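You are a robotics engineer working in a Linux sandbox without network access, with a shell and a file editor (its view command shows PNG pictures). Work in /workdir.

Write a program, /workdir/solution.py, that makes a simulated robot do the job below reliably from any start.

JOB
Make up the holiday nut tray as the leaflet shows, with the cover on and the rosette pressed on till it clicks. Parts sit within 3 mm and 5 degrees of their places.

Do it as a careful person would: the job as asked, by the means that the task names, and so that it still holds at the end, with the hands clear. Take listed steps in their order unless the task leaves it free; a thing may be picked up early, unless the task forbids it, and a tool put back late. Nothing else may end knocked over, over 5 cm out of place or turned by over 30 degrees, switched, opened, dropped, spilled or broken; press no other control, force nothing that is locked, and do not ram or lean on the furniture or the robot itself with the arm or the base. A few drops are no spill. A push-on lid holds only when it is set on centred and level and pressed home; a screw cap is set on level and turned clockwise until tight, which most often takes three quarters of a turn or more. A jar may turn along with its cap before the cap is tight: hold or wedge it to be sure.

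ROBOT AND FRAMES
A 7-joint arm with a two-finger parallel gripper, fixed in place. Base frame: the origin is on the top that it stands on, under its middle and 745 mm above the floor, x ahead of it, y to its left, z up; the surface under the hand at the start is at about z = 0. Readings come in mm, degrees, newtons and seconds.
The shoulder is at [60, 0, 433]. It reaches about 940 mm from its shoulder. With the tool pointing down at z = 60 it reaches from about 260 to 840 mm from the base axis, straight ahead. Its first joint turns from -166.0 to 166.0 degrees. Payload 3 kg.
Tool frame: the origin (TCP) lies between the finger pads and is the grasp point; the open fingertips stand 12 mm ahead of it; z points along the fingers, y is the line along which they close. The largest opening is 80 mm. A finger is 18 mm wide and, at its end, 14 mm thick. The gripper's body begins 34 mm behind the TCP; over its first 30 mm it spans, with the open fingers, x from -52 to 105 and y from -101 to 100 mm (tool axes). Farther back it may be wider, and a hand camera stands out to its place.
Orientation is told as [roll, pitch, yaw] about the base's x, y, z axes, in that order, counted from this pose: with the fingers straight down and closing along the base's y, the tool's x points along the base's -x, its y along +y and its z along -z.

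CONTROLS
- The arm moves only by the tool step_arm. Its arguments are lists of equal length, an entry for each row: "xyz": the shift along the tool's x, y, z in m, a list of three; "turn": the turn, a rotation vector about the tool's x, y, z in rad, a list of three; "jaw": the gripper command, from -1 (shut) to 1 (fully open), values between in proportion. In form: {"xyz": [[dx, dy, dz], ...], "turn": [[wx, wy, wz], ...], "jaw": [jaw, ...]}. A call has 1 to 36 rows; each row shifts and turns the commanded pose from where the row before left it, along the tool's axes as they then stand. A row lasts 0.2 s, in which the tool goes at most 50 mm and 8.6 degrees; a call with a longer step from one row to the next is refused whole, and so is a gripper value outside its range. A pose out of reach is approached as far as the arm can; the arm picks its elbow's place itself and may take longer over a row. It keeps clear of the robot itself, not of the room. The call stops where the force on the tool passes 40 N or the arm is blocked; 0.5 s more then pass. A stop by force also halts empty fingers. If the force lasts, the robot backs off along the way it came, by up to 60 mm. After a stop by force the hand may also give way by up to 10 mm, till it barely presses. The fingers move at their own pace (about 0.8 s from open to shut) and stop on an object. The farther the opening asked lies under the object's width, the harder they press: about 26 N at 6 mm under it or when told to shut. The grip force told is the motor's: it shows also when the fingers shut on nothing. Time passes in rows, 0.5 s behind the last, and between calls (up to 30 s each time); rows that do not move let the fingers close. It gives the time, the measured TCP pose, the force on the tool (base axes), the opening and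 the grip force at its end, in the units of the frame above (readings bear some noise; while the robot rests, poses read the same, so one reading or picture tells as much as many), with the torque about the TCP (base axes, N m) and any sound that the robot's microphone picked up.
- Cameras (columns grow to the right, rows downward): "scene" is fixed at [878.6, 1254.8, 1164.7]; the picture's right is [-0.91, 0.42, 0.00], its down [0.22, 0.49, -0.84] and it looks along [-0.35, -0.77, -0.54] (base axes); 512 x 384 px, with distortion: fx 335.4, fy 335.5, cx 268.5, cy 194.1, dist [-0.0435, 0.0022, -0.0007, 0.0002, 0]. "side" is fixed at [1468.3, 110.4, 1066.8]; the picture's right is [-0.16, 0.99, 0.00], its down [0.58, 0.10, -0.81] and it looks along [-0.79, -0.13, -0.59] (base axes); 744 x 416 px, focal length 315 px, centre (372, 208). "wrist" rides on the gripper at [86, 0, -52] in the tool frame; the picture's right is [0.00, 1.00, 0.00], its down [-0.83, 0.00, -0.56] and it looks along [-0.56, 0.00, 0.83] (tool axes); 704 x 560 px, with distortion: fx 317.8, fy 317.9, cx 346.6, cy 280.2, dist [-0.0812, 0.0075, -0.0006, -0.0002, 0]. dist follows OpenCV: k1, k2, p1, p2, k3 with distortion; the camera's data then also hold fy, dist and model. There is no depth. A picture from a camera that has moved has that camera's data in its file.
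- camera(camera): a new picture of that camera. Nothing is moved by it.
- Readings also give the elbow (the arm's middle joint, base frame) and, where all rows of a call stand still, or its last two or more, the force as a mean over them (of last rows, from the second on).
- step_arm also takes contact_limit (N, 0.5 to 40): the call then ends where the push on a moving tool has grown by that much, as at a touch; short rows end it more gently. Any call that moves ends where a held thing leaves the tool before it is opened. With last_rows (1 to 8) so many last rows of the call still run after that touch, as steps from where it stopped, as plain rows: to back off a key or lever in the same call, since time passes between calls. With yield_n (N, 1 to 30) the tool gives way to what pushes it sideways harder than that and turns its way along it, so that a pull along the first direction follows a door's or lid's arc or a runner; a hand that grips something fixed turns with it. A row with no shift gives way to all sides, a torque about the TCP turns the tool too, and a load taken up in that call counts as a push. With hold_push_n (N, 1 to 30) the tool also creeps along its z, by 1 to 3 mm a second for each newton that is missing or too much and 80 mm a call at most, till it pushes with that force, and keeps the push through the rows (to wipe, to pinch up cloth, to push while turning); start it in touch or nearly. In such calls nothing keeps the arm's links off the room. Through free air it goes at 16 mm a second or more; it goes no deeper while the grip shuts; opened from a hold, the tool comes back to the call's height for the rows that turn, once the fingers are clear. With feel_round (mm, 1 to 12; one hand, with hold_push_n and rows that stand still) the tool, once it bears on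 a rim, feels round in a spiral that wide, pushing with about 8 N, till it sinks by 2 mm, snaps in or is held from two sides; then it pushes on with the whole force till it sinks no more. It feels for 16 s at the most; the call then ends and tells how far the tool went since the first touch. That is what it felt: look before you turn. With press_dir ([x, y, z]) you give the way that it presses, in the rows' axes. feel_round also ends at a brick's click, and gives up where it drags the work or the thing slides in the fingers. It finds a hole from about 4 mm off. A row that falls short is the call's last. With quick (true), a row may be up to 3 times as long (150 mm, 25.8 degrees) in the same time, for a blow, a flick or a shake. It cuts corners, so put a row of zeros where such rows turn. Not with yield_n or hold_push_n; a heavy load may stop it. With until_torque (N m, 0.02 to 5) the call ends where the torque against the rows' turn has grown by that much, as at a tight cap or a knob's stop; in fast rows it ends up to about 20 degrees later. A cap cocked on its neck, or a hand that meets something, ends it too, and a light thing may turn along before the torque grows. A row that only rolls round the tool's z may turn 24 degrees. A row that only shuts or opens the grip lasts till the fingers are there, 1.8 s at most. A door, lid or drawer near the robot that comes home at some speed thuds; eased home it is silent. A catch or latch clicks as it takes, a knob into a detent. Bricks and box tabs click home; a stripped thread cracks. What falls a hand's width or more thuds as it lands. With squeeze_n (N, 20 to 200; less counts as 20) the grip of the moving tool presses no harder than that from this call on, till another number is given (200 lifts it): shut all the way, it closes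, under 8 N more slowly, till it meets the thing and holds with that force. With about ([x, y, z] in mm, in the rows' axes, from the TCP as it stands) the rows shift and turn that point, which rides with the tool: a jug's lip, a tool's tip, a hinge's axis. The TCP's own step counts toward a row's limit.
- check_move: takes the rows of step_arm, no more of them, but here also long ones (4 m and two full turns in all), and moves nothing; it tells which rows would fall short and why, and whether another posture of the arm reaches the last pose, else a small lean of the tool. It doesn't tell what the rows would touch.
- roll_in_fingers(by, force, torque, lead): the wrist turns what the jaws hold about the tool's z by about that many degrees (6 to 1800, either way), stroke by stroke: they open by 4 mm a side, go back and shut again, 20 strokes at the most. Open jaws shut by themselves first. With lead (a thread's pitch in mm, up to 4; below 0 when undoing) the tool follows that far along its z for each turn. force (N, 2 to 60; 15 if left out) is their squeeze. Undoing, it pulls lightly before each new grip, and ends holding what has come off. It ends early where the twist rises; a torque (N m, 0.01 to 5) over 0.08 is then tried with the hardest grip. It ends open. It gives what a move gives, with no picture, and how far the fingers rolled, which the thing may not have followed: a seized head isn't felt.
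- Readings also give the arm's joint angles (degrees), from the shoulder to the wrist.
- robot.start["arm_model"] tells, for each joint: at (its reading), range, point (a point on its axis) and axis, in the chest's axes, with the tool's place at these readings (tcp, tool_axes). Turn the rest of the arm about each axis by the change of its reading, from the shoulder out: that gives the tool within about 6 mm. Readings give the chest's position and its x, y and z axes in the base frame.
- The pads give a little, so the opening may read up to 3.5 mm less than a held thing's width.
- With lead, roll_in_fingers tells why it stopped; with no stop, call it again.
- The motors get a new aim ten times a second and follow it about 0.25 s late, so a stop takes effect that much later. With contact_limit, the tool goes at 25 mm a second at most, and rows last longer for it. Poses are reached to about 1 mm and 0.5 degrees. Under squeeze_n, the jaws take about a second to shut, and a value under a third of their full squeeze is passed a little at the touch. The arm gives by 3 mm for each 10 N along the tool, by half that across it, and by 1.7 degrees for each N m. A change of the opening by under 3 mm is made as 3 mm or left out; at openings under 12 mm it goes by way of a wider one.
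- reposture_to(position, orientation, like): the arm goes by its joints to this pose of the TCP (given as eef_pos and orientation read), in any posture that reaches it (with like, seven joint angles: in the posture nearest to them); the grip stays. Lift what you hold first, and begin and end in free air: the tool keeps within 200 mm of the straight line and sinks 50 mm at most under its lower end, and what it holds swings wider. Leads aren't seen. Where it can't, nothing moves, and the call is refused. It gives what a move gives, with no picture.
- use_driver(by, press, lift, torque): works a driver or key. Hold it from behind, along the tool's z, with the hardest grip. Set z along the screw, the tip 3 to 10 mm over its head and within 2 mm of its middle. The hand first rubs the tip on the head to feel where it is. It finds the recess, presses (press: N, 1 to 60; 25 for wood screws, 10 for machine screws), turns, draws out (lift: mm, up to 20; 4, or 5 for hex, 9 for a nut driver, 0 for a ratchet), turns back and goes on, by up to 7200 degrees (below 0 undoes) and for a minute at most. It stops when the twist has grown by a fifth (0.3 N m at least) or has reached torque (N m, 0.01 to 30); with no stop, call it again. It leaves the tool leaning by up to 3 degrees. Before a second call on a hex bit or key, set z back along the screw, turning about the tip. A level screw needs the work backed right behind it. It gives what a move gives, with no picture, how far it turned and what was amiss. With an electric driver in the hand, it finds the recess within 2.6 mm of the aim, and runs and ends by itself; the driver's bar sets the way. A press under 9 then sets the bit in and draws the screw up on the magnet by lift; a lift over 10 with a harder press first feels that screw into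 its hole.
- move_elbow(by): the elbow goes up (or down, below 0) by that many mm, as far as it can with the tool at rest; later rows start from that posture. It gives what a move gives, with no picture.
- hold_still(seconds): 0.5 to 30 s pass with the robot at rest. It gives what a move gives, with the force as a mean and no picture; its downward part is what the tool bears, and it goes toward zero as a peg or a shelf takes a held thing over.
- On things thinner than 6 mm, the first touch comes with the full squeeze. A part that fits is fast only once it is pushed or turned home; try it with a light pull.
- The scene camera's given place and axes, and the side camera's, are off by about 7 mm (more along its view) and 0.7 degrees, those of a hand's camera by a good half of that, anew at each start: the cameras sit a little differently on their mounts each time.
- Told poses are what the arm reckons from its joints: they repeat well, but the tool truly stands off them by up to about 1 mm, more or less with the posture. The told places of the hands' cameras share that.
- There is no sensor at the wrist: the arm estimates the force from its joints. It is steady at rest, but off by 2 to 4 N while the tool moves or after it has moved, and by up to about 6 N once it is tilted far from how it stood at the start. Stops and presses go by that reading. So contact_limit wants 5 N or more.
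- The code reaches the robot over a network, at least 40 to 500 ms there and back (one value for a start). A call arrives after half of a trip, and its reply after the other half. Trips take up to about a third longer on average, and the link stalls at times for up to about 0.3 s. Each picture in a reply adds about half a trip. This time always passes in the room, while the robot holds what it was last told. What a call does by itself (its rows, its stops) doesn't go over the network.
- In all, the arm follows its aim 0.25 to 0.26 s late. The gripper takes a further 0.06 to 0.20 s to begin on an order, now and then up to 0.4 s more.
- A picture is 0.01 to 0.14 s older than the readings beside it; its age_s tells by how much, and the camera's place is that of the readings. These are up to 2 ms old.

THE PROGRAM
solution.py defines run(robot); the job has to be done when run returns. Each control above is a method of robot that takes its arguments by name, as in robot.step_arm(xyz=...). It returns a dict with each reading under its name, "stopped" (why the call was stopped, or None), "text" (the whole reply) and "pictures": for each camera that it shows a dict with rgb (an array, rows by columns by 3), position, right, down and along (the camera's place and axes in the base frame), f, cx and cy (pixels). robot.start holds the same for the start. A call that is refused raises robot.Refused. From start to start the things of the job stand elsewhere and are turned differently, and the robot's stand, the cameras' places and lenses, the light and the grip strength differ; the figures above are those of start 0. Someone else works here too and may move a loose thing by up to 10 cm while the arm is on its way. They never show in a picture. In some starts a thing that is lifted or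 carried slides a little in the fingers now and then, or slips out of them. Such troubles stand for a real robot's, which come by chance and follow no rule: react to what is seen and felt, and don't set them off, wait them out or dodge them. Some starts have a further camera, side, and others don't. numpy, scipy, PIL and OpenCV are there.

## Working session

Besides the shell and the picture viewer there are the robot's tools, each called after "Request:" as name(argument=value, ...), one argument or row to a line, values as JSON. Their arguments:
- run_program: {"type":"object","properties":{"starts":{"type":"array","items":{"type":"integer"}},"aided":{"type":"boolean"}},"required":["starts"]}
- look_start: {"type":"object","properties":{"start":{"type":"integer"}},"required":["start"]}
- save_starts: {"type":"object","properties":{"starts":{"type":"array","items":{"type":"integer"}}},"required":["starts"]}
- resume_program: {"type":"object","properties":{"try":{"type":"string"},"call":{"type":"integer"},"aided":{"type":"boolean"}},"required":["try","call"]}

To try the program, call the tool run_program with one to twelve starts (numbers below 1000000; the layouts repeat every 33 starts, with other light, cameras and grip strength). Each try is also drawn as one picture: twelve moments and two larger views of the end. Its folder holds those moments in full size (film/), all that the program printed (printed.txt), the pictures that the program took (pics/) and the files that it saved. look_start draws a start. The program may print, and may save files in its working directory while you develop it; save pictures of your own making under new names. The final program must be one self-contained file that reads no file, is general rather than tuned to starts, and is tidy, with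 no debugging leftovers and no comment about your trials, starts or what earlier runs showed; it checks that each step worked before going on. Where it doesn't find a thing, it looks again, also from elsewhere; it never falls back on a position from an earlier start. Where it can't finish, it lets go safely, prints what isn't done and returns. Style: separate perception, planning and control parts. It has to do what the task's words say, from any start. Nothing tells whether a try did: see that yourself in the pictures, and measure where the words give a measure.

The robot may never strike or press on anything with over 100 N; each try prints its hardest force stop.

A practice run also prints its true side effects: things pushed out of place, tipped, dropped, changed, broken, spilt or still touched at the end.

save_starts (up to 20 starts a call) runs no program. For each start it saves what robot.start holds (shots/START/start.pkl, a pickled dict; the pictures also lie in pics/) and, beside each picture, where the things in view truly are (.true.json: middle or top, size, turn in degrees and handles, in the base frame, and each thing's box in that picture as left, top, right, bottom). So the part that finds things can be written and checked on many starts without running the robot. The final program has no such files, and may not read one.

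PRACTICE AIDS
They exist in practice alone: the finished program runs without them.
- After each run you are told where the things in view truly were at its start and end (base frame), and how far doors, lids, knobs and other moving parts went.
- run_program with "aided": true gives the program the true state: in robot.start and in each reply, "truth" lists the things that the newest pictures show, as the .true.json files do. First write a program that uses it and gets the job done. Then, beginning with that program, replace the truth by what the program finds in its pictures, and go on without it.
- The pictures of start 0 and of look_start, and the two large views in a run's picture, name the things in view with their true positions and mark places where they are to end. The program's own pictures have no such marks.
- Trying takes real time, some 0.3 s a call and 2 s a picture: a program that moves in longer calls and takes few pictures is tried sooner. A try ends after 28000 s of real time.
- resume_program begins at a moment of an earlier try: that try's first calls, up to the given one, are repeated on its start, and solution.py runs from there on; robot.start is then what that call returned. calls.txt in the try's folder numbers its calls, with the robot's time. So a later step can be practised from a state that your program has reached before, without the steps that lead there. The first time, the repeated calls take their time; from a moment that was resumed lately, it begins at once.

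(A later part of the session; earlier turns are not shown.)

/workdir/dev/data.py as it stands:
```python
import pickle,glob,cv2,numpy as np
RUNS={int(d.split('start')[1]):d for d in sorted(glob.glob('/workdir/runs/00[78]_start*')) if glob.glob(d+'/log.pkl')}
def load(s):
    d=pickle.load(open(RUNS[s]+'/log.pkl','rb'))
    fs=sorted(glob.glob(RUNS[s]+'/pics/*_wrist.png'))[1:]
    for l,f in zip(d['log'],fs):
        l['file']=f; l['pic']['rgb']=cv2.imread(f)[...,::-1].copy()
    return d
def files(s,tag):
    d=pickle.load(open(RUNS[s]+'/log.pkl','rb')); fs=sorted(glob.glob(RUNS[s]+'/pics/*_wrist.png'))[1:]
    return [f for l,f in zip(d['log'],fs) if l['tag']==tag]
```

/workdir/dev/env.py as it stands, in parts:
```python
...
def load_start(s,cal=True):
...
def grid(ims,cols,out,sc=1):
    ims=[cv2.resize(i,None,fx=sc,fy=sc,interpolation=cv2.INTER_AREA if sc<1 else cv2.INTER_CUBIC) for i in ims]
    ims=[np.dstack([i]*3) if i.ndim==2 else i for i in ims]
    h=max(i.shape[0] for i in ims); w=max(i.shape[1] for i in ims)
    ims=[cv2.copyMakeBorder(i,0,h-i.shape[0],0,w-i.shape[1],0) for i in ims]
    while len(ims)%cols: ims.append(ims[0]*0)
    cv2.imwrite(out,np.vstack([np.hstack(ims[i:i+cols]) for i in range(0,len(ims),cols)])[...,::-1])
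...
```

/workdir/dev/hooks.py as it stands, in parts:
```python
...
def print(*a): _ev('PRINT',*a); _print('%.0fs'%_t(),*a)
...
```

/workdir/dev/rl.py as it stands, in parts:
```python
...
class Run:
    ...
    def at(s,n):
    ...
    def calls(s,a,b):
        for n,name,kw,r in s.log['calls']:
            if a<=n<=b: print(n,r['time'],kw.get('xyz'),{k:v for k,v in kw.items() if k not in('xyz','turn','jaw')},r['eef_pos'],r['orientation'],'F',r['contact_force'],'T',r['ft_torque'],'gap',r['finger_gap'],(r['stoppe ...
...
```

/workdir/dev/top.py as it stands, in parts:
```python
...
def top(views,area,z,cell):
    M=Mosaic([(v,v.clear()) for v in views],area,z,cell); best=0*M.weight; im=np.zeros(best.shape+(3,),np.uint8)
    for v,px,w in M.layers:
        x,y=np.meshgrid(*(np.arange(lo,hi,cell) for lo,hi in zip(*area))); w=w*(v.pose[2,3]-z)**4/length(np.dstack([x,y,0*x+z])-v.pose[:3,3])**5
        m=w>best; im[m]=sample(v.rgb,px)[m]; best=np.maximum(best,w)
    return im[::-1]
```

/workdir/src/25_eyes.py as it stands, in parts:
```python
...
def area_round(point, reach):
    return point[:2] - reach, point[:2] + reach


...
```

```bash
cd /workdir && cat src/20_detect.py; cat dev/hooks.py; cat dev/resume.py; cat mk ev; cat dev/ed.py
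```

```text
# =============================================================================
# Perception: how the parts look, and finding them
# =============================================================================

FRAME_TOP = 34.0                    # the top of the tray's wooden frame
FRAME = Edges(swept([corners(TRAY_OUTSIDE, TRAY_FLOOR), corners(TRAY_OUTSIDE, FRAME_TOP),
                     corners(TRAY_INSIDE, FRAME_TOP), corners(TRAY_INSIDE, TRAY_FLOOR)], 3, True))
KNOB = Edges(lathed([(KNOB_RADIUS, COVER_HEIGHT), (KNOB_RADIUS, KNOB_TOP)], 1.5, 24))
PIVOT = {"tray": 25.0, "divider": 11.0, "cup": 30.0, "cover": 50.0, "rosette": 12.0}
MARBLE_TINT = (-0.01, 0.0, 0.012)
GOOD_FIT = {"tray": 0.55, "divider": 0.5, "cup": 0.55, "cover": 0.55, "rosette": 0.55}


@functools.cache
def looks(kind, variety, seated=False):
    """A part's edges, each set with the colour that lies inside it.

    Down on the tray the foot of a part is hidden or lost in shadow, and is left out.
    """
    if kind == "tray":
        return [(FRAME, "brown")]
    if kind == "divider":
        half = (DIVIDER_LENGTH[variety] / 2, DIVIDER_THICKNESS / 2)
        box = [corners(half, 0), corners(half, DIVIDER_HEIGHT)]
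        lengthwise = [e for e in swept(box, 3) if abs(e[1][0, 0]) > 0.5]
        if seated:
            return [(Edges(e for e in lengthwise if e[0][0, 2] > 1), "gold")]
        return [(Edges(lengthwise), "gold"),
                *((Edges(e for e in swept(box, 0.8) if side * e[0][:, 0].mean() > 1), "gold")
                  for side in (1, -1))]
    if kind == "cup":
        wall = [e for e in lathed(CUP_PROFILE, 4) if not seated or e[0][:, 2].min() > 22.5]
        return [(Edges(wall), None if variety == "white" else variety),
                (Edges(mouth(CUP_MOUTH, CUP_HEIGHT * UP)), variety)]
    if kind == "cover":
        box = Edges(swept([corners(COVER_HALF, 0), corners(COVER_HALF, COVER_HEIGHT)], 3))
        rim = Edges(line_loop(corners(COVER_HALF, 2.6), 3))
        return [(KNOB, "gold"), (box, "glass")] + ([] if seated else [(rim, "rim")])
    return [(Edges(lathed(ROSETTE_PROFILE, 3)), "red")]


def full_tray_looks(tray, cups):
    """The frame and the cups' mouths, which show through the cover's glass without their colours."""
    middles = [moved(inverse(tray.pose) @ cup.pose, CUP_HEIGHT * UP) for cup in cups]
    outline = swept([corners(TRAY_OUTSIDE, TRAY_FLOOR), corners(TRAY_OUTSIDE, FRAME_TOP)], 3)
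    mouths = [e for middle in middles for e in mouth(CUP_MOUTH, middle, 24)]
    return [(Edges(outline), None), (Edges(mouths), None)]


def fit_part(part, pose, sights, slack, lean=None, sink=None, shape=None):
    """Fits a part that may be off this pose by slack (mm), lean (degrees) and sink (mm)."""
    lean = {"tray": 0.05, "divider": 3, "cover": 1}.get(part.kind, 12) if lean is None else lean
    sink = (0.7 if part.kind == "tray" else 6) if sink is None else sink
    spread = [slack, slack, sink, lean, lean, 0.01 if part.is_round else slack / 1.5]
    reaches = [reach for reach in (14, 10, 7, 5, 3.5) if reach <= slack] + [2.5, 1.5, 0.5]
    return Fit(shape or looks(part.kind, part.variety), pose, sights, spread, reaches, PIVOT[part.kind])


def showing(sights, point, border=0):
    """Those of the sights that have this point in their picture."""
    chosen = []
    for view, clear in sights:
        pixel, depth = view.project(point)
        if depth > 20 and np.all((pixel > -border) & (pixel < np.add(view.camera.size, border))):
            chosen.append((view, clear))
    return chosen


class Mosaic:
    """Pictures laid over each other on a level plane, as if seen from above."""

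    def __init__(self, sights, area, z, cell):
        self.origin, self.cell, self.z = np.array(area[0], float), cell, z
        x, y = np.meshgrid(*(np.arange(low, high, cell, dtype=np.float32) for low, high in zip(*area)))
        points = np.dstack([x, y, np.full_like(x, z)])
        self.layers = []
        for view, clear in sights:
            pixels, depth = view.project(points)
            steepness = (view.pose[2, 3] - z) / length(points - view.pose[:3, 3])
            weight = sample(clear, pixels) * (depth > 20) * ramp(steepness, 0.3, 0.9)
            self.layers.append((view, pixels.astype(np.float32), weight))
        self.weight = sum(weight for _, _, weight in self.layers)

    def colour(self, name):
        total = sum(weight * sample(view.colour(name), pixels) for view, pixels, weight in self.layers)
        return (total / (self.weight + 0.02)).astype(np.float32)

    def peaks(self, name, pattern, size, yaws, least, count):
        """The level poses at which a pattern of the named colour shows best.

        The pattern gives, for points (x, y), zones with the weight that the colour has in each.
        """
        image = self.colour(name)
        steps = np.arange(-(size // self.cell), size // self.cell + 1) * self.cell
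        grid = np.dstack([*np.meshgrid(steps, steps), np.zeros((len(steps),) * 2)])
        best, best_yaw = np.full(image.shape, -9, np.float32), np.zeros(image.shape)
        for yaw in yaws:
            local = moved(turn(z=-yaw), grid)
            kernel = sum(weight * zone / zone.sum() for zone, weight in pattern(local[..., 0], local[..., 1]))
            score = cv2.filter2D(image, -1, kernel.astype(np.float32), borderType=cv2.BORDER_CONSTANT)
            best_yaw[score > best] = yaw
            best = np.maximum(best, score)
        tops = np.argwhere((best == ndimage.maximum_filter(best, int(25 / self.cell))) & (best > least))
        tops = sorted(map(tuple, tops), key=lambda top: -best[top])[:count]
        return [shift(*(self.origin + self.cell * np.array(top[::-1]))) @ turn(z=best_yaw[top])
                for top in tops]


def between(values, low, high):
    return (values >= low) & (values < high)


def frame_pattern(x, y):
    out = np.maximum(abs(x) - TRAY_OUTSIDE[0], abs(y) - TRAY_OUTSIDE[1])
    sides = [between(out, -11, 2) & side for side in (x > 85, x < -85, y > 75, y < -75)]
    return [(side, 0.25) for side in sides] + [(between(out, -45, -22), -0.8), (between(out, 12, 28), -0.5)]


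def strip_pattern(x, y):
    along = abs(x) < DIVIDER_LENGTH["short"] / 2 + 4
    return [(along & (abs(y) < 3), 1), (along & between(abs(y), 17, 22), -0.5)]


def cup_pattern(x, y):
    radius = np.hypot(x, y)
    return [(between(radius, 19.5, 24.5), 1), (radius < 16, -1)]


def spot_pattern(size):
    return lambda x, y: [(np.hypot(x, y) < 0.85 * size, 1), (between(np.hypot(x, y), size + 7, size + 16), -1)]


def cover_fits(cover, spot, sights):
    """The cover round a knob seen at this spot, turned as its glass shows."""
    knob = Fit([(KNOB, "gold")], spot, sights, [8, 8, 6, 0.1, 0.1, 0.01], (8, 5, 3, 1.5, 0.5), KNOB_TOP)
    if knob.quality < 0.5:
        return []
    outline = looks("cover", "")[1:]

    def support(yaw):
        found = [Matches(view, clear, edges, knob.pose @ turn(z=yaw), colour, 2.5)
                 for view, clear in sights for edges, colour in outline]
        return sum((m.strength * (np.abs(m.offset) < 2.5 * length(m.gradient))).sum() for m in found)

    yaw = max(range(0, 180, 3), key=support)
    return [fit_part(cover, knob.pose @ turn(z=yaw + quarter), sights, 4) for quarter in (0, 90)]


def divider_fit(spot, sights):
    """The divider along a gold strip seen at this spot, long or short as its ends show."""
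    line = Fit(looks("divider", "short")[:1], spot, sights, [0.01, 10, 1, 1, 1, 6],
               (10, 7, 5, 3.5, 2.5, 1.5), PIVOT["divider"]).pose
    steps = np.arange(-160.0, 161.0)
    points = moved(line, np.c_[steps, 0 * steps, 0 * steps + 17])
    gold, seen = np.zeros((2, len(steps)))
    for view, clear in sights:
        pixels, depth = view.project(points[None])
        weight = (sample(clear, pixels) * (depth > 20) / depth ** 2)[0]
        gold += weight * sample(view.colour("gold"), pixels)[0]
        seen += weight
    gold /= np.maximum(seen, 1e-12)

    def contrast(choice):
        beyond = np.abs(steps - choice[1]) - DIVIDER_LENGTH[choice[0]] / 2
        return (gold[between(beyond, -20, 0)].mean() - gold[between(beyond, 0, 12)].mean())

    variety, offset = max(itertools.product(DIVIDER_LENGTH, range(-45, 46)), key=contrast)
    return variety, fit_part(Part("divider", variety, line), line @ shift(offset), sights, 3, 0.5, 0.5)


def candidates(kind, varieties, sights, area, floor=BOARD_TOP):
    """Fits of parts of this kind that stand on a floor of about this height, the surest first."""
    if kind == "divider":
        mosaic = Mosaic(sights, area, floor + 12, 3)
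        tries = [("", spot) for spot in mosaic.peaks("gold", strip_pattern, 96, range(0, 180, 3), 0.2, 8)]
    elif kind == "cup":
        mosaic, floor = Mosaic(sights, area, floor + 35, 2), floor - 3
        tries = [(variety, spot) for variety in varieties
                 for spot in mosaic.peaks(variety, cup_pattern, 26, [0], 0.2, 12)]
    elif kind == "rosette":
        mosaic, floor = Mosaic(sights, area, floor + 9, 2), floor - 3
        tries = [("", spot) for spot in mosaic.peaks("red", spot_pattern(ROSETTE_RADIUS), 38, [0], 0.25, 5)]
    else:
        mosaic = Mosaic(sights, area, floor + 54, 2)
        tries = [("", spot) for spot in mosaic.peaks("gold", spot_pattern(KNOB_RADIUS), 26, [0], 0.3, 4)]
    found = []
    for variety, spot in tries:
        pose = spot @ shift(z=floor)
        part = Part(kind, variety, pose)
        near = showing(sights, part.middle, 60 if kind == "divider" else 0)
        if kind == "cover":
            found += [("", fit) for fit in cover_fits(part, pose, near)]
        elif kind == "divider":
            found.append(divider_fit(pose, near))
        else:
            found.append((variety, fit_part(part, pose, near, 7)))
    return sorted((pair for pair in found if pair[0] in varieties), key=lambda pair: -pair[1].quality)


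def fallen_fits(part, sights, area, is_free):
    """Fits of a round part that may lie any way up, and on top of others."""
    colour = {"white": "cream", "": "red"}.get(part.variety, part.variety)
    heights = part.height / 2 + np.array([5, 25, 45])
    middles = [spot[:3, 3] + z * UP for z in heights
               for spot in Mosaic(sights, area, z, 3).peaks(colour, spot_pattern(22), 39, [0], 0.2, 4)]
    turns = [turn(z=yaw) @ turn(y=lean) for lean, count in ((0, 1), (38, 6), (84, 10), (140, 6), (180, 1))
             for yaw in np.arange(count) * 360 / count]
    fits = []
    for middle in filter(is_free, middles):
        near = sorted(showing(sights, middle), key=lambda sight: length(sight[0].pose[:3, 3] - middle))
        rough = [Fit(looks(part.kind, part.variety), shift(*middle) @ lie @ shift(z=-part.height / 2), near[:3],
                     [9, 9, 9, 14, 14, 0.01], (10, 6, 3.5), part.height / 2) for lie in turns]
        rough.sort(key=lambda fit: -fit.quality)
        fits += [fit_part(part, fit.pose, near[:4], 4) for fit in rough[:3]]
    return fits


def find_tray(sights, area):
    """The tray's pose, or None. Each picture is fitted alone: the camera's seat may be off."""
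    tray, best, best_support = Part("tray", "", np.eye(4)), None, 0.45
    for spot in Mosaic(sights, area, 26, 4).peaks("brown", frame_pattern, 180, range(0, 180, 4), 0.15, 3):
        for pose in (spot, spot @ turn(z=90)):
            fits = [fit_part(tray, pose, [sight], 14, sink=0.3 if sight[0].camera.calibrated else 8)
                    for sight in showing(sights, pose[:3, 3], 80)]
            supports = [fit.shown * fit.quality ** 2 for fit in fits]
            if sum(supports) > best_support:
                best, best_support = fits[np.argmax(supports)].pose, sum(supports)
    return None if best is None else levelled(best)


def facing_leaflet(pose, leaflet):
    """The tray's pose or its half turn, so that its far row is the one toward the leaflet."""
    away = pose[:3, 3] - SHOULDER if leaflet is None else leaflet[0][:3, 1]
    return pose if pose[:2, 1] @ away[:2] > 0 else pose @ turn(z=180)


def calibrate(camera, close, wide, tray):
    """Finds the camera's true seat from pictures of the tray taken from several sides.

    Fails, and changes nothing, where the close pictures do not agree on the tray's place.
    """
    views, before = close + wide, camera.correction
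    masks = [view.clear() for view in views]
    spread = np.r_[[6] * 3, [0.8] * 3, 20, 20, 0.01, 0.01, 0.01, 5,
                   np.tile([0.4, 0.4, 0.4, 0.06, 0.06, 0.06], len(views))]
    for reach in (12, 8, 5, 3, 2, 1, 0.5):
        found = [Matches(view, mask, FRAME, tray.pose, "brown", reach)
                 for view, mask in zip(views, masks)]
        rows = []
        for i, (view, matches) in enumerate(zip(views, found)):
            row = np.zeros((len(matches.points), len(spread)))
            row[:, :6] = row[:, 12 + 6 * i:18 + 6 * i] = -matches.slopes(view.pose)
            row[:, 6:12] = matches.slopes(tray.pose)
            rows.append(row)
        prior = np.zeros(len(spread))
        prior[:6] = motion_of(inverse(camera.correction))
        step, _ = robust_step(np.vstack(rows), np.concatenate([m.offset for m in found]),
                              np.concatenate([m.strength for m in found]), prior, spread)
        camera.correction = camera.correction @ motion(step[:6])
        tray.pose = tray.pose @ motion(step[6:12])
    camera.calibrated = sum(m.hits().sum() > 0.5 * max(50, len(m.points)) for m in found[:len(close)]) >= 3
    if not camera.calibrated:
        camera.correction = before
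    return camera.calibrated


def balance_white(camera, views, tray):
    """Takes the camera's tint from the empty tray's marble."""
    marble = moved(tray.pose, np.vstack([rectangle((x, x), TRAY_FLOOR, 4) for x in (20, 35, 50)]))
    samples = []
    for view in views:
        pixels = view.project(marble[None])[0]
        rgb = sample(view.smooth, pixels)[sample(view.clear(), pixels) > 0]
        samples.append(rgb[rgb.max(axis=1) < 245])
    logs = np.log(np.vstack(samples) + 6)
    if len(logs) > 100:
        camera.cast = np.median(logs - logs[:, [1]], axis=0) - MARBLE_TINT


def raised_points(sights):
    """Points well above the table that two pictures agree on."""
    sift, marks, points = cv2.SIFT_create(1500), [], [np.zeros((0, 3))]
    for view, clear in sights:
        keys, codes = sift.detectAndCompute(cv2.cvtColor(view.rgb, cv2.COLOR_RGB2GRAY), clear)
        if len(keys) > 10:
            slopes = (np.array([key.pt for key in keys]) - view.camera.centre) / view.camera.focal
            rays = unit(np.c_[slopes, np.ones(len(keys))]) @ view.pose[:3, :3].T
            marks.append((view.pose[:3, 3], rays, codes))
    for (eye, rays, codes), (other_eye, other_rays, other_codes) in itertools.combinations(marks, 2):
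        pairs = [(best.queryIdx, best.trainIdx) for best, second
                 in cv2.BFMatcher().knnMatch(codes, other_codes, 2) if best.distance < 0.8 * second.distance]
        if pairs:
            a, b = rays[np.array(pairs)[:, 0]], other_rays[np.array(pairs)[:, 1]]
            cross, base = np.cross(a, b), other_eye - eye
            square = (cross ** 2).sum(axis=1) + 1e-9
            reach = (np.cross(base, b) * cross).sum(axis=1) / square
            good = (np.abs(unit(cross) @ base) < 3) & (square > 0.01) & between(reach, 80, 1000)
            points.append((eye + reach[:, None] * a)[good])
    points = np.vstack(points)
    return points[between(points[:, 2], 45, 300)]


def find_leaflet(sights):
    """The leaning sheet's pose (x along its foot, y up its face) and width, or None."""
    points = raised_points(sights)
    if len(points) < 12:
        return None
    best, pose = np.zeros((0, 3)), None
    for yaw in np.arange(0, 360, 0.5):
        lean = turn(z=yaw) @ turn(x=90 - LEAFLET_LEAN)
        local = moved(inverse(lean), points)
        level = local[(np.abs(local[:, 2] - local[:, [2]]) < 4).sum(axis=1).argmax(), 2]
        on_sheet = local[np.abs(local[:, 2] - level) < 4]
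        if len(on_sheet) > len(best):
            best, pose = on_sheet, lean
    if len(best) < 12:
        return None
    low, high = np.sort(best[:, 0])[[1, -2]]
    level = np.median(best[:, 2])
    foot = -level * np.tan(np.radians(LEAFLET_LEAN))
    width = max(LEAFLET_SIZE[0], 2 * LEAFLET_SIZE[0] - (high - low))
    return pose @ shift((low + high) / 2, foot, level), width
# ---- dev hooks ----
import pickle as _pk, time as _time
_LOG=dict(views=[],events=[],calls=[]); _COL={'hazelnut':'red','chickpea':'blue','pistachio':'green','raisin':'white','turkish':'purple'}
_S=dict(job=None,truth=None,n=0)
def _t(): return _S['job'].arm.state['time']
def _ev(*a): _LOG['events'].append('%6.1f #%d '%(_t(),_S['n'])+' '.join(str(x) for x in a))
def _r(v,n=1): return np.round(np.asarray(v,float),n).tolist()
def _err(part,pose=None):
    pose=part.pose if pose is None else pose; mid=moved(pose,[0,0,part.height/2]); best=None
    for t in _S['truth'] or []:
        n=t['name'].split()
        if n[-1]==part.kind and (part.kind not in('cup','divider') or _COL.get(n[0],n[0])==part.variety):
            d=mid-np.array(t['centre'])
            if best is None or length(d)<length(best[0]): best=d,t
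    if best is None: return ''
    return 'err%s tilt %.1f/%s'%(_r(best[0]),tilt(pose),best[1]['tilt'])+('' if part.is_round else ' dyaw %.1f'%((heading(pose[:3,0])-best[1]['yaw']+90)%180-90))
class _Robot:
    def __init__(s,r): s.r=r; s.start=r.start; s.Refused=r.Refused
    def __getattr__(s,name):
        def call(**kw):
            _S['n']+=1; rep=getattr(s.r,name)(**kw)
            if name=='camera': _S['truth']=rep.get('truth'); _S['pic']=_S['n']
            elif name=='check_move':
                if 'fall short' in rep['text']: _ev('check',rep['text'][:110].replace('\n',' '))
            else:
                _LOG['calls'].append((_S['n'],name,{k:(len(v) if k in('xyz','turn','jaw') else v) for k,v in kw.items()},{k:v for k,v in rep.items() if k not in('truth','pictures','text')}))
                if rep.get('stopped') or rep.get('heard'): _ev('stop',str(rep.get('stopped')).replace('the force on the tool changed by as much as was asked','contact').split(';')[0][:90],'heard',rep.get('heard'),rep['eef_pos'],'F',rep['contact_force'],'gap',rep['finger_gap'])
            return rep
        return call
def _wrap(cls,name,after):
    f=getattr(cls,name)
    def g(self,*a,**k):
        r=f(self,*a,**k); after(self,r,*a,**k); return r
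    setattr(cls,name,g)
def _pic(self,r):
    j=_S['job']
    _LOG['views'].append(dict(n=_S['n'],pic={k:v for k,v in r.items() if k!='rgb'},gap=self.gap,pose=self.pose,truth=_S['truth'],
        parts=[(p.kind,p.variety,p.pose.copy(),p.placed,p is j.held) for p in j.scene.parts],leaflet=j.scene.leaflet,spots=list(j.scene.free_spots),hold=j.hold,came_by=j.came_by,fitted={k:j.scene.parts.index(p) for k,p in j.fitted.items()},opening=self.opening))
_wrap(Arm,'picture',_pic)
_wrap(Eyes,'fit',lambda s,f,p,*a,**k:_ev('  fit',p,'q%.2f'%f.quality,_r(f.scores,2),'shown%.2f'%f.shown,'moved',_r(motion_of(inverse(p.pose)@f.pose)),_err(p,f.pose)) if f.quality<0.45 or p is not None and not (p.is_round and _S.get('nb')) else None)
_cn=Eyes.check_neighbours
def _cn2(s,*a): _S['nb']=1; _cn(s,*a); _S['nb']=0
Eyes.check_neighbours=_cn2
_wrap(Eyes,'in_hand',lambda s,f,p,v:_ev('  hand',p,'q%.2f'%f.quality,_r(f.scores,2),'slid',_r(motion_of(inverse(p.pose)@f.pose)),'doubt',_r(f.doubt),_err(p,f.pose),'gap',v.opening))
_wrap(Eyes,'recognise',lambda s,r,p,v,a:_ev('  recognise',p,r,len(v),_r(p.middle),_err(p)))
_wrap(Arm,'press',lambda s,r,*a:_ev('PRESS',s.state['text'][s.state['text'].find('finger_force'):].replace('\n',' ')[-330:]))
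_wrap(Eyes,'take_stock',lambda s,r,v:_ev('stock',r,len(v),len(s.scene.parts),'mount',_r(s.camera.mount[:3,3]),'leaflet',s.scene.leaflet and _r(list(s.scene.leaflet[0][:3,3])+[s.scene.leaflet[1]],0)))
_wrap(Job,'plan',lambda s,p,*a:_ev('ASIDE tilt%.0f->%.0f'%(tilt(p.part.pose),tilt(p.release@inverse(p.grip))) if p.aside else 'plan',p.part,'cost%.0f'%p.cost,_r(polar(p.tool),0),'->',_r(polar(p.release),0),p.opening))
_fi=Fit.__init__
def _fi2(s,*a,**k): _fi(s,*a,**k); _S['fit']=s
Fit.__init__=_fi2
_wrap(Eyes,'sits',lambda s,r,p,seat,v:_ev('SITS',p,r,'q%.2f'%_S['fit'].quality,_r(_S['fit'].scores,2),'shown%.2f'%_S['fit'].shown,_r(motion_of(inverse(seat if p.is_round else nearest_alike(seat,p.pose))@_S['fit'].pose)),_err(p,_S['fit'].pose)))
_print=print
def print(*a): _ev('PRINT',*a); _print('%.0fs'%_t(),*a)
_init=Job.__init__
def _init2(s,r): _init(s,r); _S['job']=s
Job.__init__=_init2
def _final():
    return ''
_run=run
def run(robot):
    t0=_time.process_time()
    try: _run(_Robot(robot))
    except Exception:
        import traceback; _print(traceback.format_exc()[-900:])
    j=_S['job']; _LOG['cast']=j.camera.cast; _LOG['seat']=j.camera.seat; _LOG['correction']=j.camera.correction
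    _pk.dump(_LOG,open('log.pkl','wb')); open('events.txt','w').write('\n'.join(_LOG['events'])+'\n')
    _print(_final())
    _print('calls',_S['n'],'pics',len(_LOG['views']),'cpu %.0f'%(_time.process_time()-t0))
#RESUME
"""python3 dev/resume.py RUN N [dropped]: dev solution that goes on from picture #N of that run"""
import sys,pickle,base64,glob,os
d=sorted(glob.glob(f'/workdir/runs/*{sys.argv[1]}'))[-1]; n=int(sys.argv[2]); L=pickle.load(open(d+'/log.pkl','rb'))
v=[v for v in L['views'] if v['n']==n][0]; first=[w for w in L['views'] if len(w['parts'])>10][0]
S=dict(v={k:v.get(k) for k in('parts','leaflet','spots','hold','came_by','fitted','opening','gap','pose')},cam=[L[k] for k in('seat','cast','correction')],first=first['parts'],n=n,extra=' '.join(sys.argv[3:]))
code='''
import base64 as _b64
_RS=_pk.loads(_b64.b64decode(%r))
def _resume(s):
    v=_RS['v']; _S['n']=_RS['n']; s.camera.seat,s.camera.cast,s.camera.correction=_RS['cam']; s.camera.calibrated=True; sc=s.scene; sc.leaflet=v['leaflet']
    s.arm.opening=v['opening'] if v['opening'] is not None else v['gap']
    for k,va,pose,placed,held in v['parts']:
        p=Part(k,va,pose); p.placed=placed; sc.parts.append(p)
        if k=='tray': sc.tray=p
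        if held: s.held=s.taken=p; s.hold=inverse(v['pose'])@pose; s.arm.opening=0; s.came_by=v['came_by'] or [pose]
    sc.free_spots=v['spots'] if v['spots'] is not None else [f[2][:3,3] for f,p in zip(_RS['first'],sc.parts) if p.kind=='cup' and length(f[2][:3,3]-p.pose[:3,3])>50]
    for i,st in enumerate(s.steps):
        for p in sc.all(st.kind,st.variety):
            if length(p.pose[:3,3]-s.seat(st)[:3,3])<4: p.placed=True; s.fitted[i]=p
    todo=[i for i in range(15) if i not in s.fitted]; env=dict(globals(),s=s,sc=sc,todo=todo); exec(_RS['extra'],env)
    for i in env['todo']:
        if s.steps[i].kind=='cover' and s.held is None: s.review_cups()
        s.carry_out(i)
Job.do_all=_resume
'''%base64.b64encode(pickle.dumps(S))
os.system('/workdir/mk'); open('/workdir/solution.py','a').write(code); print(os.path.basename(d),n)
#!/bin/bash
cd /workdir; if [ "$1" = final ]; then python3 dev/build.py; else python3 dev/build.py src/*.py dev/hooks.py; fi | sed 's/.*\] //'; python3 -c "import solution"; python3 -m pyflakes solution.py 2>/dev/null | head
#!/bin/bash
# ev RUN t0 t1 [exclude]
awk -v a=$2 -v b=$3 '$1>=a && $1<=b' $(ls -d /workdir/runs/*$1 | tail -1)/events.txt | grep -v -E "${4:-XXXX}" | sed 's/, /,/g; s/\.0\([],]\)/\1/g; s/-0\([],]\)/0\1/g; s/  */ /g; s/would fall short: row [0-9,]*/short/; s/ heard None//; s/stopped in //' | cut -c1-${W:-170}
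def sub(f,a,b):
    f='/workdir/src/'+f; s=open(f).read(); assert s.count(a)==1,(f,s.count(a),a[:60]); open(f,'w').write(s.replace(a,b,1))
def cut(f,start,end,new):
    f='/workdir/src/'+f; s=open(f).read(); i=s.index(start); j=s.index(end,i) if end else len(s); open(f,'w').write(s[:i]+new+s[j:])
H,V,D,E,P,C,J='00_head.py 10_vision.py 20_detect.py 25_eyes.py 30_planning.py 40_control.py 50_job.py'.split()
```

```bash
cd /workdir && ls runs | tail -20; ./ev 014_start24 0 9999 'fit|check' | head -50; cat runs/014_start24/printed.txt | tail -20
```

```text
008_start14
008_start17
008_start19
008_start2
008_start24
008_start25
008_start29
008_start31
008_start4
008_start7
008_start9
009_start0
010_start6
011_start6
012_start0
012_start14
012_start2
012_start24
013_start14
014_start24
 554.7 #373 ASIDE tilt35->21 rosette cost69 [185,21,17,-53,32,0] -> [732,27,26,123,48,0] 66
 558.9 #377 ASIDE tilt32->17 rosette cost63 [185,20,16,-52,32,0] -> [732,27,26,123,48,0] 66
 561.9 #379 stop row 12: the force on the tool passed its limit at 58 N (the readings are from a [237.7,61.9,23] F [-1.1,-1.8,1] gap 66.3
 566.6 #380 PRINT Step 15: the fingers met something on the way to the rosette.
 568.7 #382 ASIDE tilt32->19 rosette cost70 [185,20,16,-44,32,0] -> [732,27,26,123,48,0] 66
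 571.6 #386 ASIDE tilt31->18 rosette cost69 [185,20,16,-44,32,0] -> [732,27,26,123,48,0] 66
 575.4 #388 stop row 13: the force on the tool passed its limit at 86 N (the readings are from a [237.9,63.4,23.1] F [0.8,-0.4,-1] gap 66.2
 580.1 #389 PRINT Step 15: the fingers met something on the way to the rosette.
 582.2 #391 ASIDE tilt31->20 rosette cost77 [185,20,16,-36,32,0] -> [732,27,26,123,48,0] 66
 586.3 #395 ASIDE tilt31->19 rosette cost77 [185,20,15,-36,32,0] -> [732,27,26,123,48,0] 66
 590.2 #397 stop row 12: contact [238.2,62.7,23.2] F [-1.2,-1.1,1.9] gap 66.2
 595.0 #398 PRINT Step 15: the fingers met something on the way to the rosette.
 597.0 #404 ASIDE tilt31->24 rosette cost95 [185,20,15,-36,40,0] -> [732,27,26,123,48,0] 66
 600.9 #408 ASIDE tilt33->26 rosette cost94 [186,21,17,123,-16,0] -> [762,21,26,-21,-24,0] 66
 610.7 #413 ASIDE tilt30->23 rosette cost87 [185,20,17,132,-8,0] -> [732,27,26,-27,-16,0] 66
 614.9 #415 stop row 13: contact [234,64.4,21.5] F [0.6,-1.4,-0.6] gap 66.3
 619.9 #416 PRINT Step 15: the fingers met something on the way to the rosette.
 621.8 #418 ASIDE tilt30->22 rosette cost84 [185,20,18,124,-16,0] -> [762,21,26,-21,-24,0] 66
 624.9 #422 ASIDE tilt30->22 rosette cost84 [185,20,18,124,-16,0] -> [762,21,26,-21,-24,0] 66
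 627.9 #424 stop row 13: contact [234.2,64.4,22.2] F [0.3,0.8,0.2] gap 66.2
 633.1 #425 PRINT Step 15: the fingers met something on the way to the rosette.
 635.0 #427 ASIDE tilt30->17 rosette cost89 [185,20,16,132,0,0] -> [732,27,26,-27,-16,0] 66
 638.9 #432 ASIDE tilt31->24 rosette cost93 [185,21,17,131,-16,0] -> [762,21,26,-21,-24,0] 66
 642.7 #434 stop row 13: contact [234.2,64.4,22.3] F [-0.2,-0.7,-0.8] gap 66.2
 647.7 #435 PRINT Step 15: the fingers met something on the way to the rosette.
 649.6 #438 ASIDE tilt31->19 rosette cost94 [185,21,15,131,0,0] -> [732,27,26,-27,-16,0] 66
 653.4 #442 ASIDE tilt31->19 rosette cost95 [185,21,15,131,0,0] -> [732,27,26,-27,-16,0] 66
 657.1 #444 stop row 13: contact [233.2,64.8,20.4] F [-1.9,0.5,1.1] gap 66.3
 662.1 #445 PRINT Step 15: the fingers met something on the way to the rosette.
 663.9 #447 ASIDE tilt31->17 rosette cost104 [185,21,16,123,-8,0] -> [762,21,26,-21,-24,0] 66
 667.4 #451 ASIDE tilt33->18 rosette cost100 [185,21,17,123,-8,0] -> [762,21,26,-21,-24,0] 66
 671.0 #453 stop row 13: the force on the tool passed its limit at 41 N (the readings are from a [232.9,64.3,21.5] F [-0.9,-1.9,-0.4] gap 66.2
 676.0 #454 PRINT Step 15: the fingers met something on the way to the rosette.
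 678.5 #457 ASIDE tilt33->21 rosette cost122 [185,21,16,139,0,0] -> [732,27,26,-27,-16,0] 66
 682.4 #463 ASIDE tilt31->20 rosette cost121 [184,21,15,139,0,0] -> [732,27,26,-27,-16,0] 66
 686.1 #465 stop row 13: contact [232.7,65.4,20.5] F [-0.7,-0.6,-0.2] gap 66.2
 691.0 #466 PRINT Step 15: the fingers met something on the way to the rosette.
676s Step 15: the fingers met something on the way to the rosette.
691s Step 15: the fingers met something on the way to the rosette.
~~~~~~~~~~~~~~~~~~~^^^^^^^^^^^^^^^^^^^^^^^^^^^^^^^^^^^^
  File "solution.py", line 2024, in g
    r=f(self,*a,**k); after(self,r,*a,**k); return r
  File "solution.py", line 1067, in recognise
    for _, fit in candidates(part.kind, [part.variety], sights, area, floor) if credible(fit)]
                  ~~~~~~~~~~^^^^^^^^^^^^^^^^^^^^^^^^^^^^^^^^^^^^^^^^^^^^^^^^
  File "solution.py", line 791, in candidates
    tries = [("", spot) for spot in mosaic.peaks("red", spot_pattern(ROSETTE_RADIUS), 38, [0], 0.25, 5)]
                                    ~~~~~~~~~~~~^^^^^^^^^^^^^^^^^^^^^^^^^^^^^^^^^^^^^^^^^^^^^^^^^^^^^^^
  File "solution.py", line 702, in peaks
    image = self.colour(name)
  File "solution.py", line 695, in colour
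    return (total / (self.weight + 0.02)).astype(np.float32)
           ^^^^^^^^^^^^^^^^^^^^^^^^^^^^^^^^^^^^^
AttributeError: 'float' object has no attribute 'astype'


calls 499 pics 10 cpu 36
```

```bash
cd /workdir && ls runs/014_start24 runs/014_start24/pics runs/014_start24/film | head -60; cat dev/rl.py; cat dev/top.py; cat dev/env.py
```

```text
runs/014_start24:
calls.txt
events.txt
film
film.png
log.pkl
pics
printed.txt
solution.py

runs/014_start24/film:
00_0s.png
01_26s.png
02_54s.png
03_103s.png
04_131s.png
05_166s.png
06_208s.png
07_261s.png
08_333s.png
09_460s.png
10_569s.png
11_700s.png

runs/014_start24/pics:
416_wrist.json
416_wrist.png
420_wrist.json
420_wrist.png
430_wrist.json
430_wrist.png
439_wrist.json
439_wrist.png
453_wrist.json
453_wrist.png
457_wrist.json
457_wrist.png
467_wrist.json
467_wrist.png
477_wrist.json
477_wrist.png
488_wrist.json
488_wrist.png
498_wrist.json
498_wrist.png
508_wrist.json
508_wrist.png
from env import *
class Run:
    def __init__(s,name):
        s.dir=sorted(glob.glob(f'/workdir/runs/*{name}'))[-1]; s.log=pickle.load(open(s.dir+'/log.pkl','rb')); s.cam=None
        s.v={v['n']:v for v in s.log['views']}
    def file(s,n): return sorted(glob.glob(s.dir+'/pics/*_wrist.png'),key=lambda f:int(f.split('/')[-1].split('_')[0]))[1:][list(s.v).index(n)]
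    def at(s,n):
        r=s.v[n]; pic=dict(r['pic'],rgb=cv2.imread(s.file(n))[...,::-1].copy())
        if s.cam is None:
            s.cam=Camera(pic,r['pose']); s.cam.seat,s.cam.cast,s.cam.correction,s.cam.calibrated=s.log['seat'],s.log['cast'],s.log['correction'],True
        sc=Scene(); sc.leaflet=r['leaflet']; sc.held=None
        for k,v,pose,placed,held in r['parts']:
            p=Part(k,v,pose.copy()); p.placed=placed; sc.parts.append(p)
            if k=='tray': sc.tray=p
            if held: sc.held=p
        return View(s.cam,pic,r['gap']),sc,Eyes(s.cam,sc)
    def truth(s,n): return truth_parts(s.v[n]['truth'] or [])
    def calls(s,a,b):
        for n,name,kw,r in s.log['calls']:
            if a<=n<=b: print(n,r['time'],kw.get('xyz'),{k:v for k,v in kw.items() if k not in('xyz','turn','jaw')},r['eef_pos'],r['orientation'],'F',r['contact_force'],'T',r['ft_torque'],'gap',r['finger_gap'],(r['stopped'] or '')[:60],r.get('heard') or '')
def nearest(sc,kind,point): return min((p for p in sc.parts if p.kind==kind),key=lambda p:length(p.middle-point))
from rl import *
def top(views,area,z,cell):
    M=Mosaic([(v,v.clear()) for v in views],area,z,cell); best=0*M.weight; im=np.zeros(best.shape+(3,),np.uint8)
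    for v,px,w in M.layers:
        x,y=np.meshgrid(*(np.arange(lo,hi,cell) for lo,hi in zip(*area))); w=w*(v.pose[2,3]-z)**4/length(np.dstack([x,y,0*x+z])-v.pose[:3,3])**5
        m=w>best; im[m]=sample(v.rgb,px)[m]; best=np.maximum(best,w)
    return im[::-1]
import sys,glob,time,os; sys.path[:0]=['/workdir/dev','/workdir']
import data, pickle
for _f in sorted(glob.glob('/workdir/src/*.py')): exec(compile(open(_f).read(),_f,'exec'))
np.set_printoptions(precision=2,suppress=True,linewidth=170)
COL={'hazelnut':'red','chickpea':'blue','pistachio':'green','raisin':'white','turkish':'purple'}
def truth_parts(T):
    parts=[]
    for t in T:
        n=t['name']; k=n.split()[-1]
        if k not in ('tray','divider','cup','cover','rosette'): continue
        v=COL[n.split()[0]] if k=='cup' else n.split()[0] if k=='divider' else ''
        p=Part(k,v,np.eye(4)); c=t['centre']; p.pose=shift(c[0],c[1],c[2]-p.height/2)@turn(z=t['yaw']); p.tilt=t['tilt']; parts.append(p)
    return parts
def load_start(s,cal=True):
    d=data.load(s); st=pickle.load(open(f'/workdir/shots/{s}/start.pkl','rb'))
    r,p,y=st['orientation']
    cam=Camera(st['pictures']['wrist'],tool_pose(st['eef_pos'],y,p,r))
    views=[]
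    for l in d['log']:
        v=View(cam,l['pic'],l['gap']); v.tag=l['tag']; v.file=l['file']; views.append(v)
    if cal and os.path.exists('/workdir/dev/cal.pkl'):
        cam.correction=pickle.load(open('/workdir/dev/cal.pkl','rb'))[s]; cam.calibrated=True
    return cam,views,truth_parts(d['truth'])
def grid(ims,cols,out,sc=1):
    ims=[cv2.resize(i,None,fx=sc,fy=sc,interpolation=cv2.INTER_AREA if sc<1 else cv2.INTER_CUBIC) for i in ims]
    ims=[np.dstack([i]*3) if i.ndim==2 else i for i in ims]
    h=max(i.shape[0] for i in ims); w=max(i.shape[1] for i in ims)
    ims=[cv2.copyMakeBorder(i,0,h-i.shape[0],0,w-i.shape[1],0) for i in ims]
    while len(ims)%cols: ims.append(ims[0]*0)
    cv2.imwrite(out,np.vstack([np.hstack(ims[i:i+cols]) for i in range(0,len(ims),cols)])[...,::-1])
def overlay(view,found,zoom=3,size=None,gain=1.0,text=''):
    P=np.vstack([m.pixels for m in found]); c=(P.min(0)+P.max(0))/2
    size=size or int((P.max(0)-P.min(0)).max()+24)
    if zoom>20: zoom=zoom/size
    o=c-size/2
    M=np.array([[zoom,0,-o[0]*zoom],[0,zoom,-o[1]*zoom]])
    im=cv2.warpAffine(np.clip(view.rgb*gain,0,255).astype(np.uint8),M,(int(size*zoom),)*2,flags=cv2.INTER_CUBIC)
    for m in found:
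        for p,h in zip(m.pixels,m.hits()):
            cv2.circle(im,tuple(np.round((p-o)*zoom*16).astype(int)),20,(0,255,255) if h>0.5 else (255,0,255),-1,cv2.LINE_AA,4)
    cv2.putText(im,text,(3,13),0,0.45,(255,255,255),1)
    return im
```

```bash
cd /workdir/dev && cat > /tmp/v.py <<'E'
from rl import *
R=Run('014_start24'); ns=list(R.v)
print(ns)
ims=[R.at(n)[0].rgb for n in (ns[0],ns[4])]
grid(ims,2,'/workdir/pics/m.png',0.9)
R.calls(376,380); R.calls(387,389)
print([t for t in R.v[ns[0]]['truth'] if t['name'] in('rosette',) or 'board' in t['name']])
print([t['name'] for t in R.v[ns[0]]['truth']])
E
rm -f ../pics/m.png; python3 -c "exec(open('/tmp/v.py').read())"
```

```text
[376, 385, 394, 407, 411, 421, 430, 441, 450, 460]
378 561.9 3 {} [258.2, 49.3, 62.8] [-0.2, 31.6, -32.3] F [-1.0, -1.7, 0.2] T [0.08, -0.12, -0.19] gap 66.2  
379 565.0 13 {'contact_limit': 7} [237.7, 61.9, 23.0] [-0.4, 31.6, -32.3] F [-1.1, -1.8, 1.0] T [0.15, -0.11, -0.15] gap 66.3 stopped in row 12: the force on the tool passed its limit at 
380 566.6 5 {} [258.7, 50.1, 62.8] [0.0, 32.0, -32.1] F [-1.6, 0.7, -2.9] T [-0.07, -0.03, 0.01] gap 66.2  
387 575.4 3 {} [260.3, 52.8, 62.6] [0.2, 31.9, -24.0] F [-0.4, -1.3, -1.3] T [0.21, -0.06, -0.11] gap 66.2  
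388 578.5 13 {'contact_limit': 7} [237.9, 63.4, 23.1] [-0.3, 31.8, -24.2] F [0.8, -0.4, -1.0] T [-0.01, 0.09, -0.08] gap 66.2 stopped in row 13: the force on the tool passed its limit at 
389 580.1 5 {} [259.3, 52.4, 62.4] [0.2, 31.9, -24.0] F [-0.8, -0.6, -1.9] T [0.06, 0.04, 0.0] gap 66.2  
[{'name': 'rosette', 'centre': [233.0, 64.0, 14.0], 'size': [42.0, 42.0, 22.0], 'yaw': 17.0, 'tilt': 35, 'foot_top_z': [-11.0, 39.0]}]
['marble tray', 'long divider', 'short divider', 'long divider', 'short divider', 'hazelnut cup', 'chickpea cup', 'pistachio cup', 'raisin cup', 'turkish delight cup', 'raisin cup', 'pistachio cup', 'chickpea cup', 'hazelnut cup', 'tray cover', 'rosette']
```

View /workdir/pics/m.png

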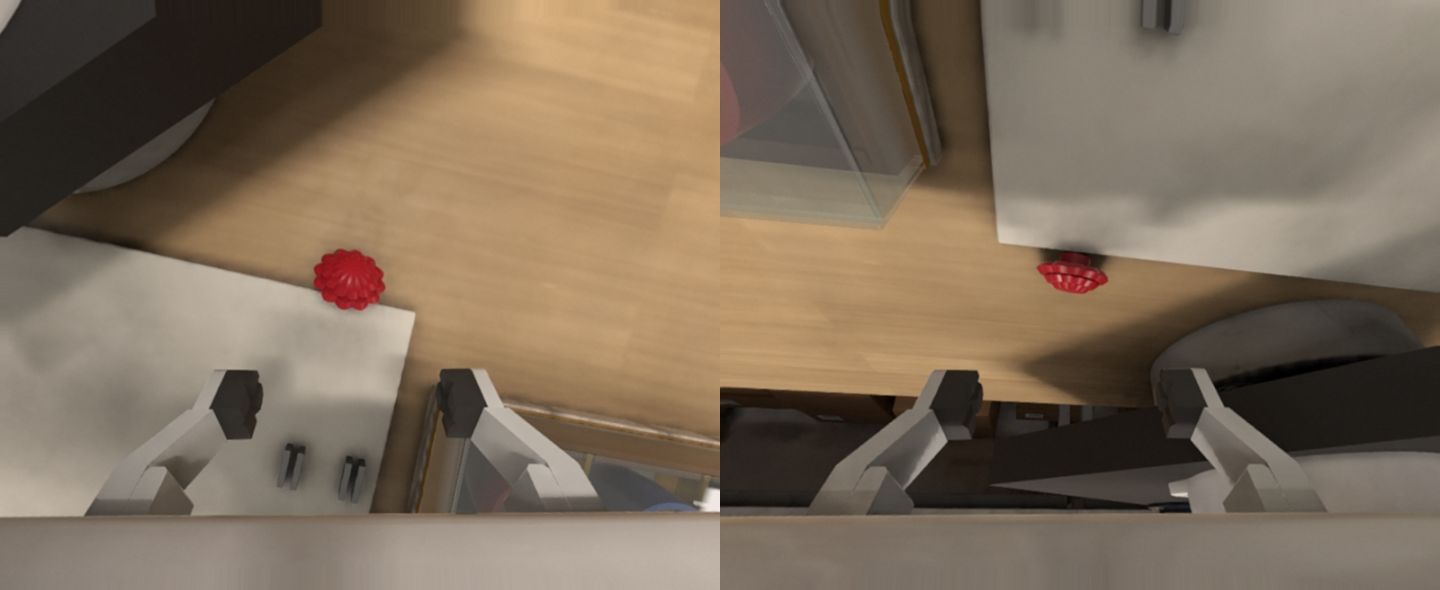

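```bash
cd /workdir/dev && cat > /tmp/v.py <<'E'
from top import *
import json
rows=[]
for s in range(33):
    f=glob.glob(f'/workdir/shots/{s}/pics/*scene.true.json')+glob.glob(f'/workdir/shots/{s}/pics/*.true.json')
    for g in f:
        T=json.load(open(g)); T=T if isinstance(T,list) else T.get('things',T)
        r=[t for t in T if t['name']=='rosette']
        if r: print(s,r[0]['centre'],r[0].get('tilt'),end=' | '); break
print()
ims=[]
for s in (4,17,19,0):
    cam,views,truth=load_start(s)
    r=[p for p in truth if p.kind=='rosette'][0]
    vs=[v for v in views if v.tag in('ros','survey')]
    ims.append(top(vs,area_round(r.middle,110),8,0.6))
grid(ims,4,'/workdir/pics/m.png')
E
rm -f ../pics/m.png; python3 -c "exec(open('/tmp/v.py').read())"; grep -h "passed its limit" ../runs/*/events.txt | cut -c1-150
```

```text
0 [280.0, 57.0, 19.0] 0 | 1 [221.0, -132.0, 19.0] 0 | 2 [185.0, -243.0, 19.0] 0 | 3 [303.0, 6.0, 19.0] 0 | 4 [258.0, 14.0, 11.0] 0 | 5 [259.0, -24.0, 19.0] 0 | 6 [268.0, -29.0, 19.0] 0 | 7 [210.0, -231.0, 19.0] 0 | 8 [255.0, -6.0, 19.0] 0 | 9 [254.0, 64.0, 19.0] 0 | 10 [269.0, -18.0, 19.0] 0 | 11 [268.0, -29.0, 19.0] 0 | 12 [268.0, -29.0, 19.0] 0 | 13 [268.0, -29.0, 19.0] 0 | 14 [36.0, -231.0, 19.0] 0 | 15 [268.0, -29.0, 19.0] 0 | 16 [274.0, -4.0, 19.0] 0 | 17 [246.0, 8.0, 14.0] 29 | 18 [260.0, -11.0, 19.0] 0 | 20 [268.0, -29.0, 19.0] 0 | 21 [268.0, -29.0, 19.0] 0 | 22 [268.0, -29.0, 19.0] 0 | 23 [268.0, -29.0, 19.0] 0 | 24 [233.0, 64.0, 14.0] 35 | 25 [210.0, -131.0, 19.0] 0 | 26 [257.0, -42.0, 19.0] 0 | 27 [268.0, -29.0, 19.0] 0 | 28 [256.0, -6.0, 19.0] 0 | 29 [268.0, -29.0, 19.0] 0 | 30 [270.0, 57.0, 19.0] 0 | 31 [157.0, -193.0, 19.0] 0 | 32 [212.0, -144.0, 19.0] 0 | 
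  97.3 #49 stop stopped in row 6: the force on the tool passed its limit at 40 N (the readings are from af heard None [293.4, -239.5, 34.2] F [-1.3, 1
 561.9 #379 stop stopped in row 12: the force on the tool passed its limit at 58 N (the readings are from a heard None [237.7, 61.9, 23.0] F [-1.1, -1
 575.4 #388 stop stopped in row 13: the force on the tool passed its limit at 86 N (the readings are from a heard None [237.9, 63.4, 23.1] F [0.8, -0.
 671.0 #453 stop stopped in row 13: the force on the tool passed its limit at 41 N (the readings are from a heard None [232.9, 64.3, 21.5] F [-0.9, -1
```

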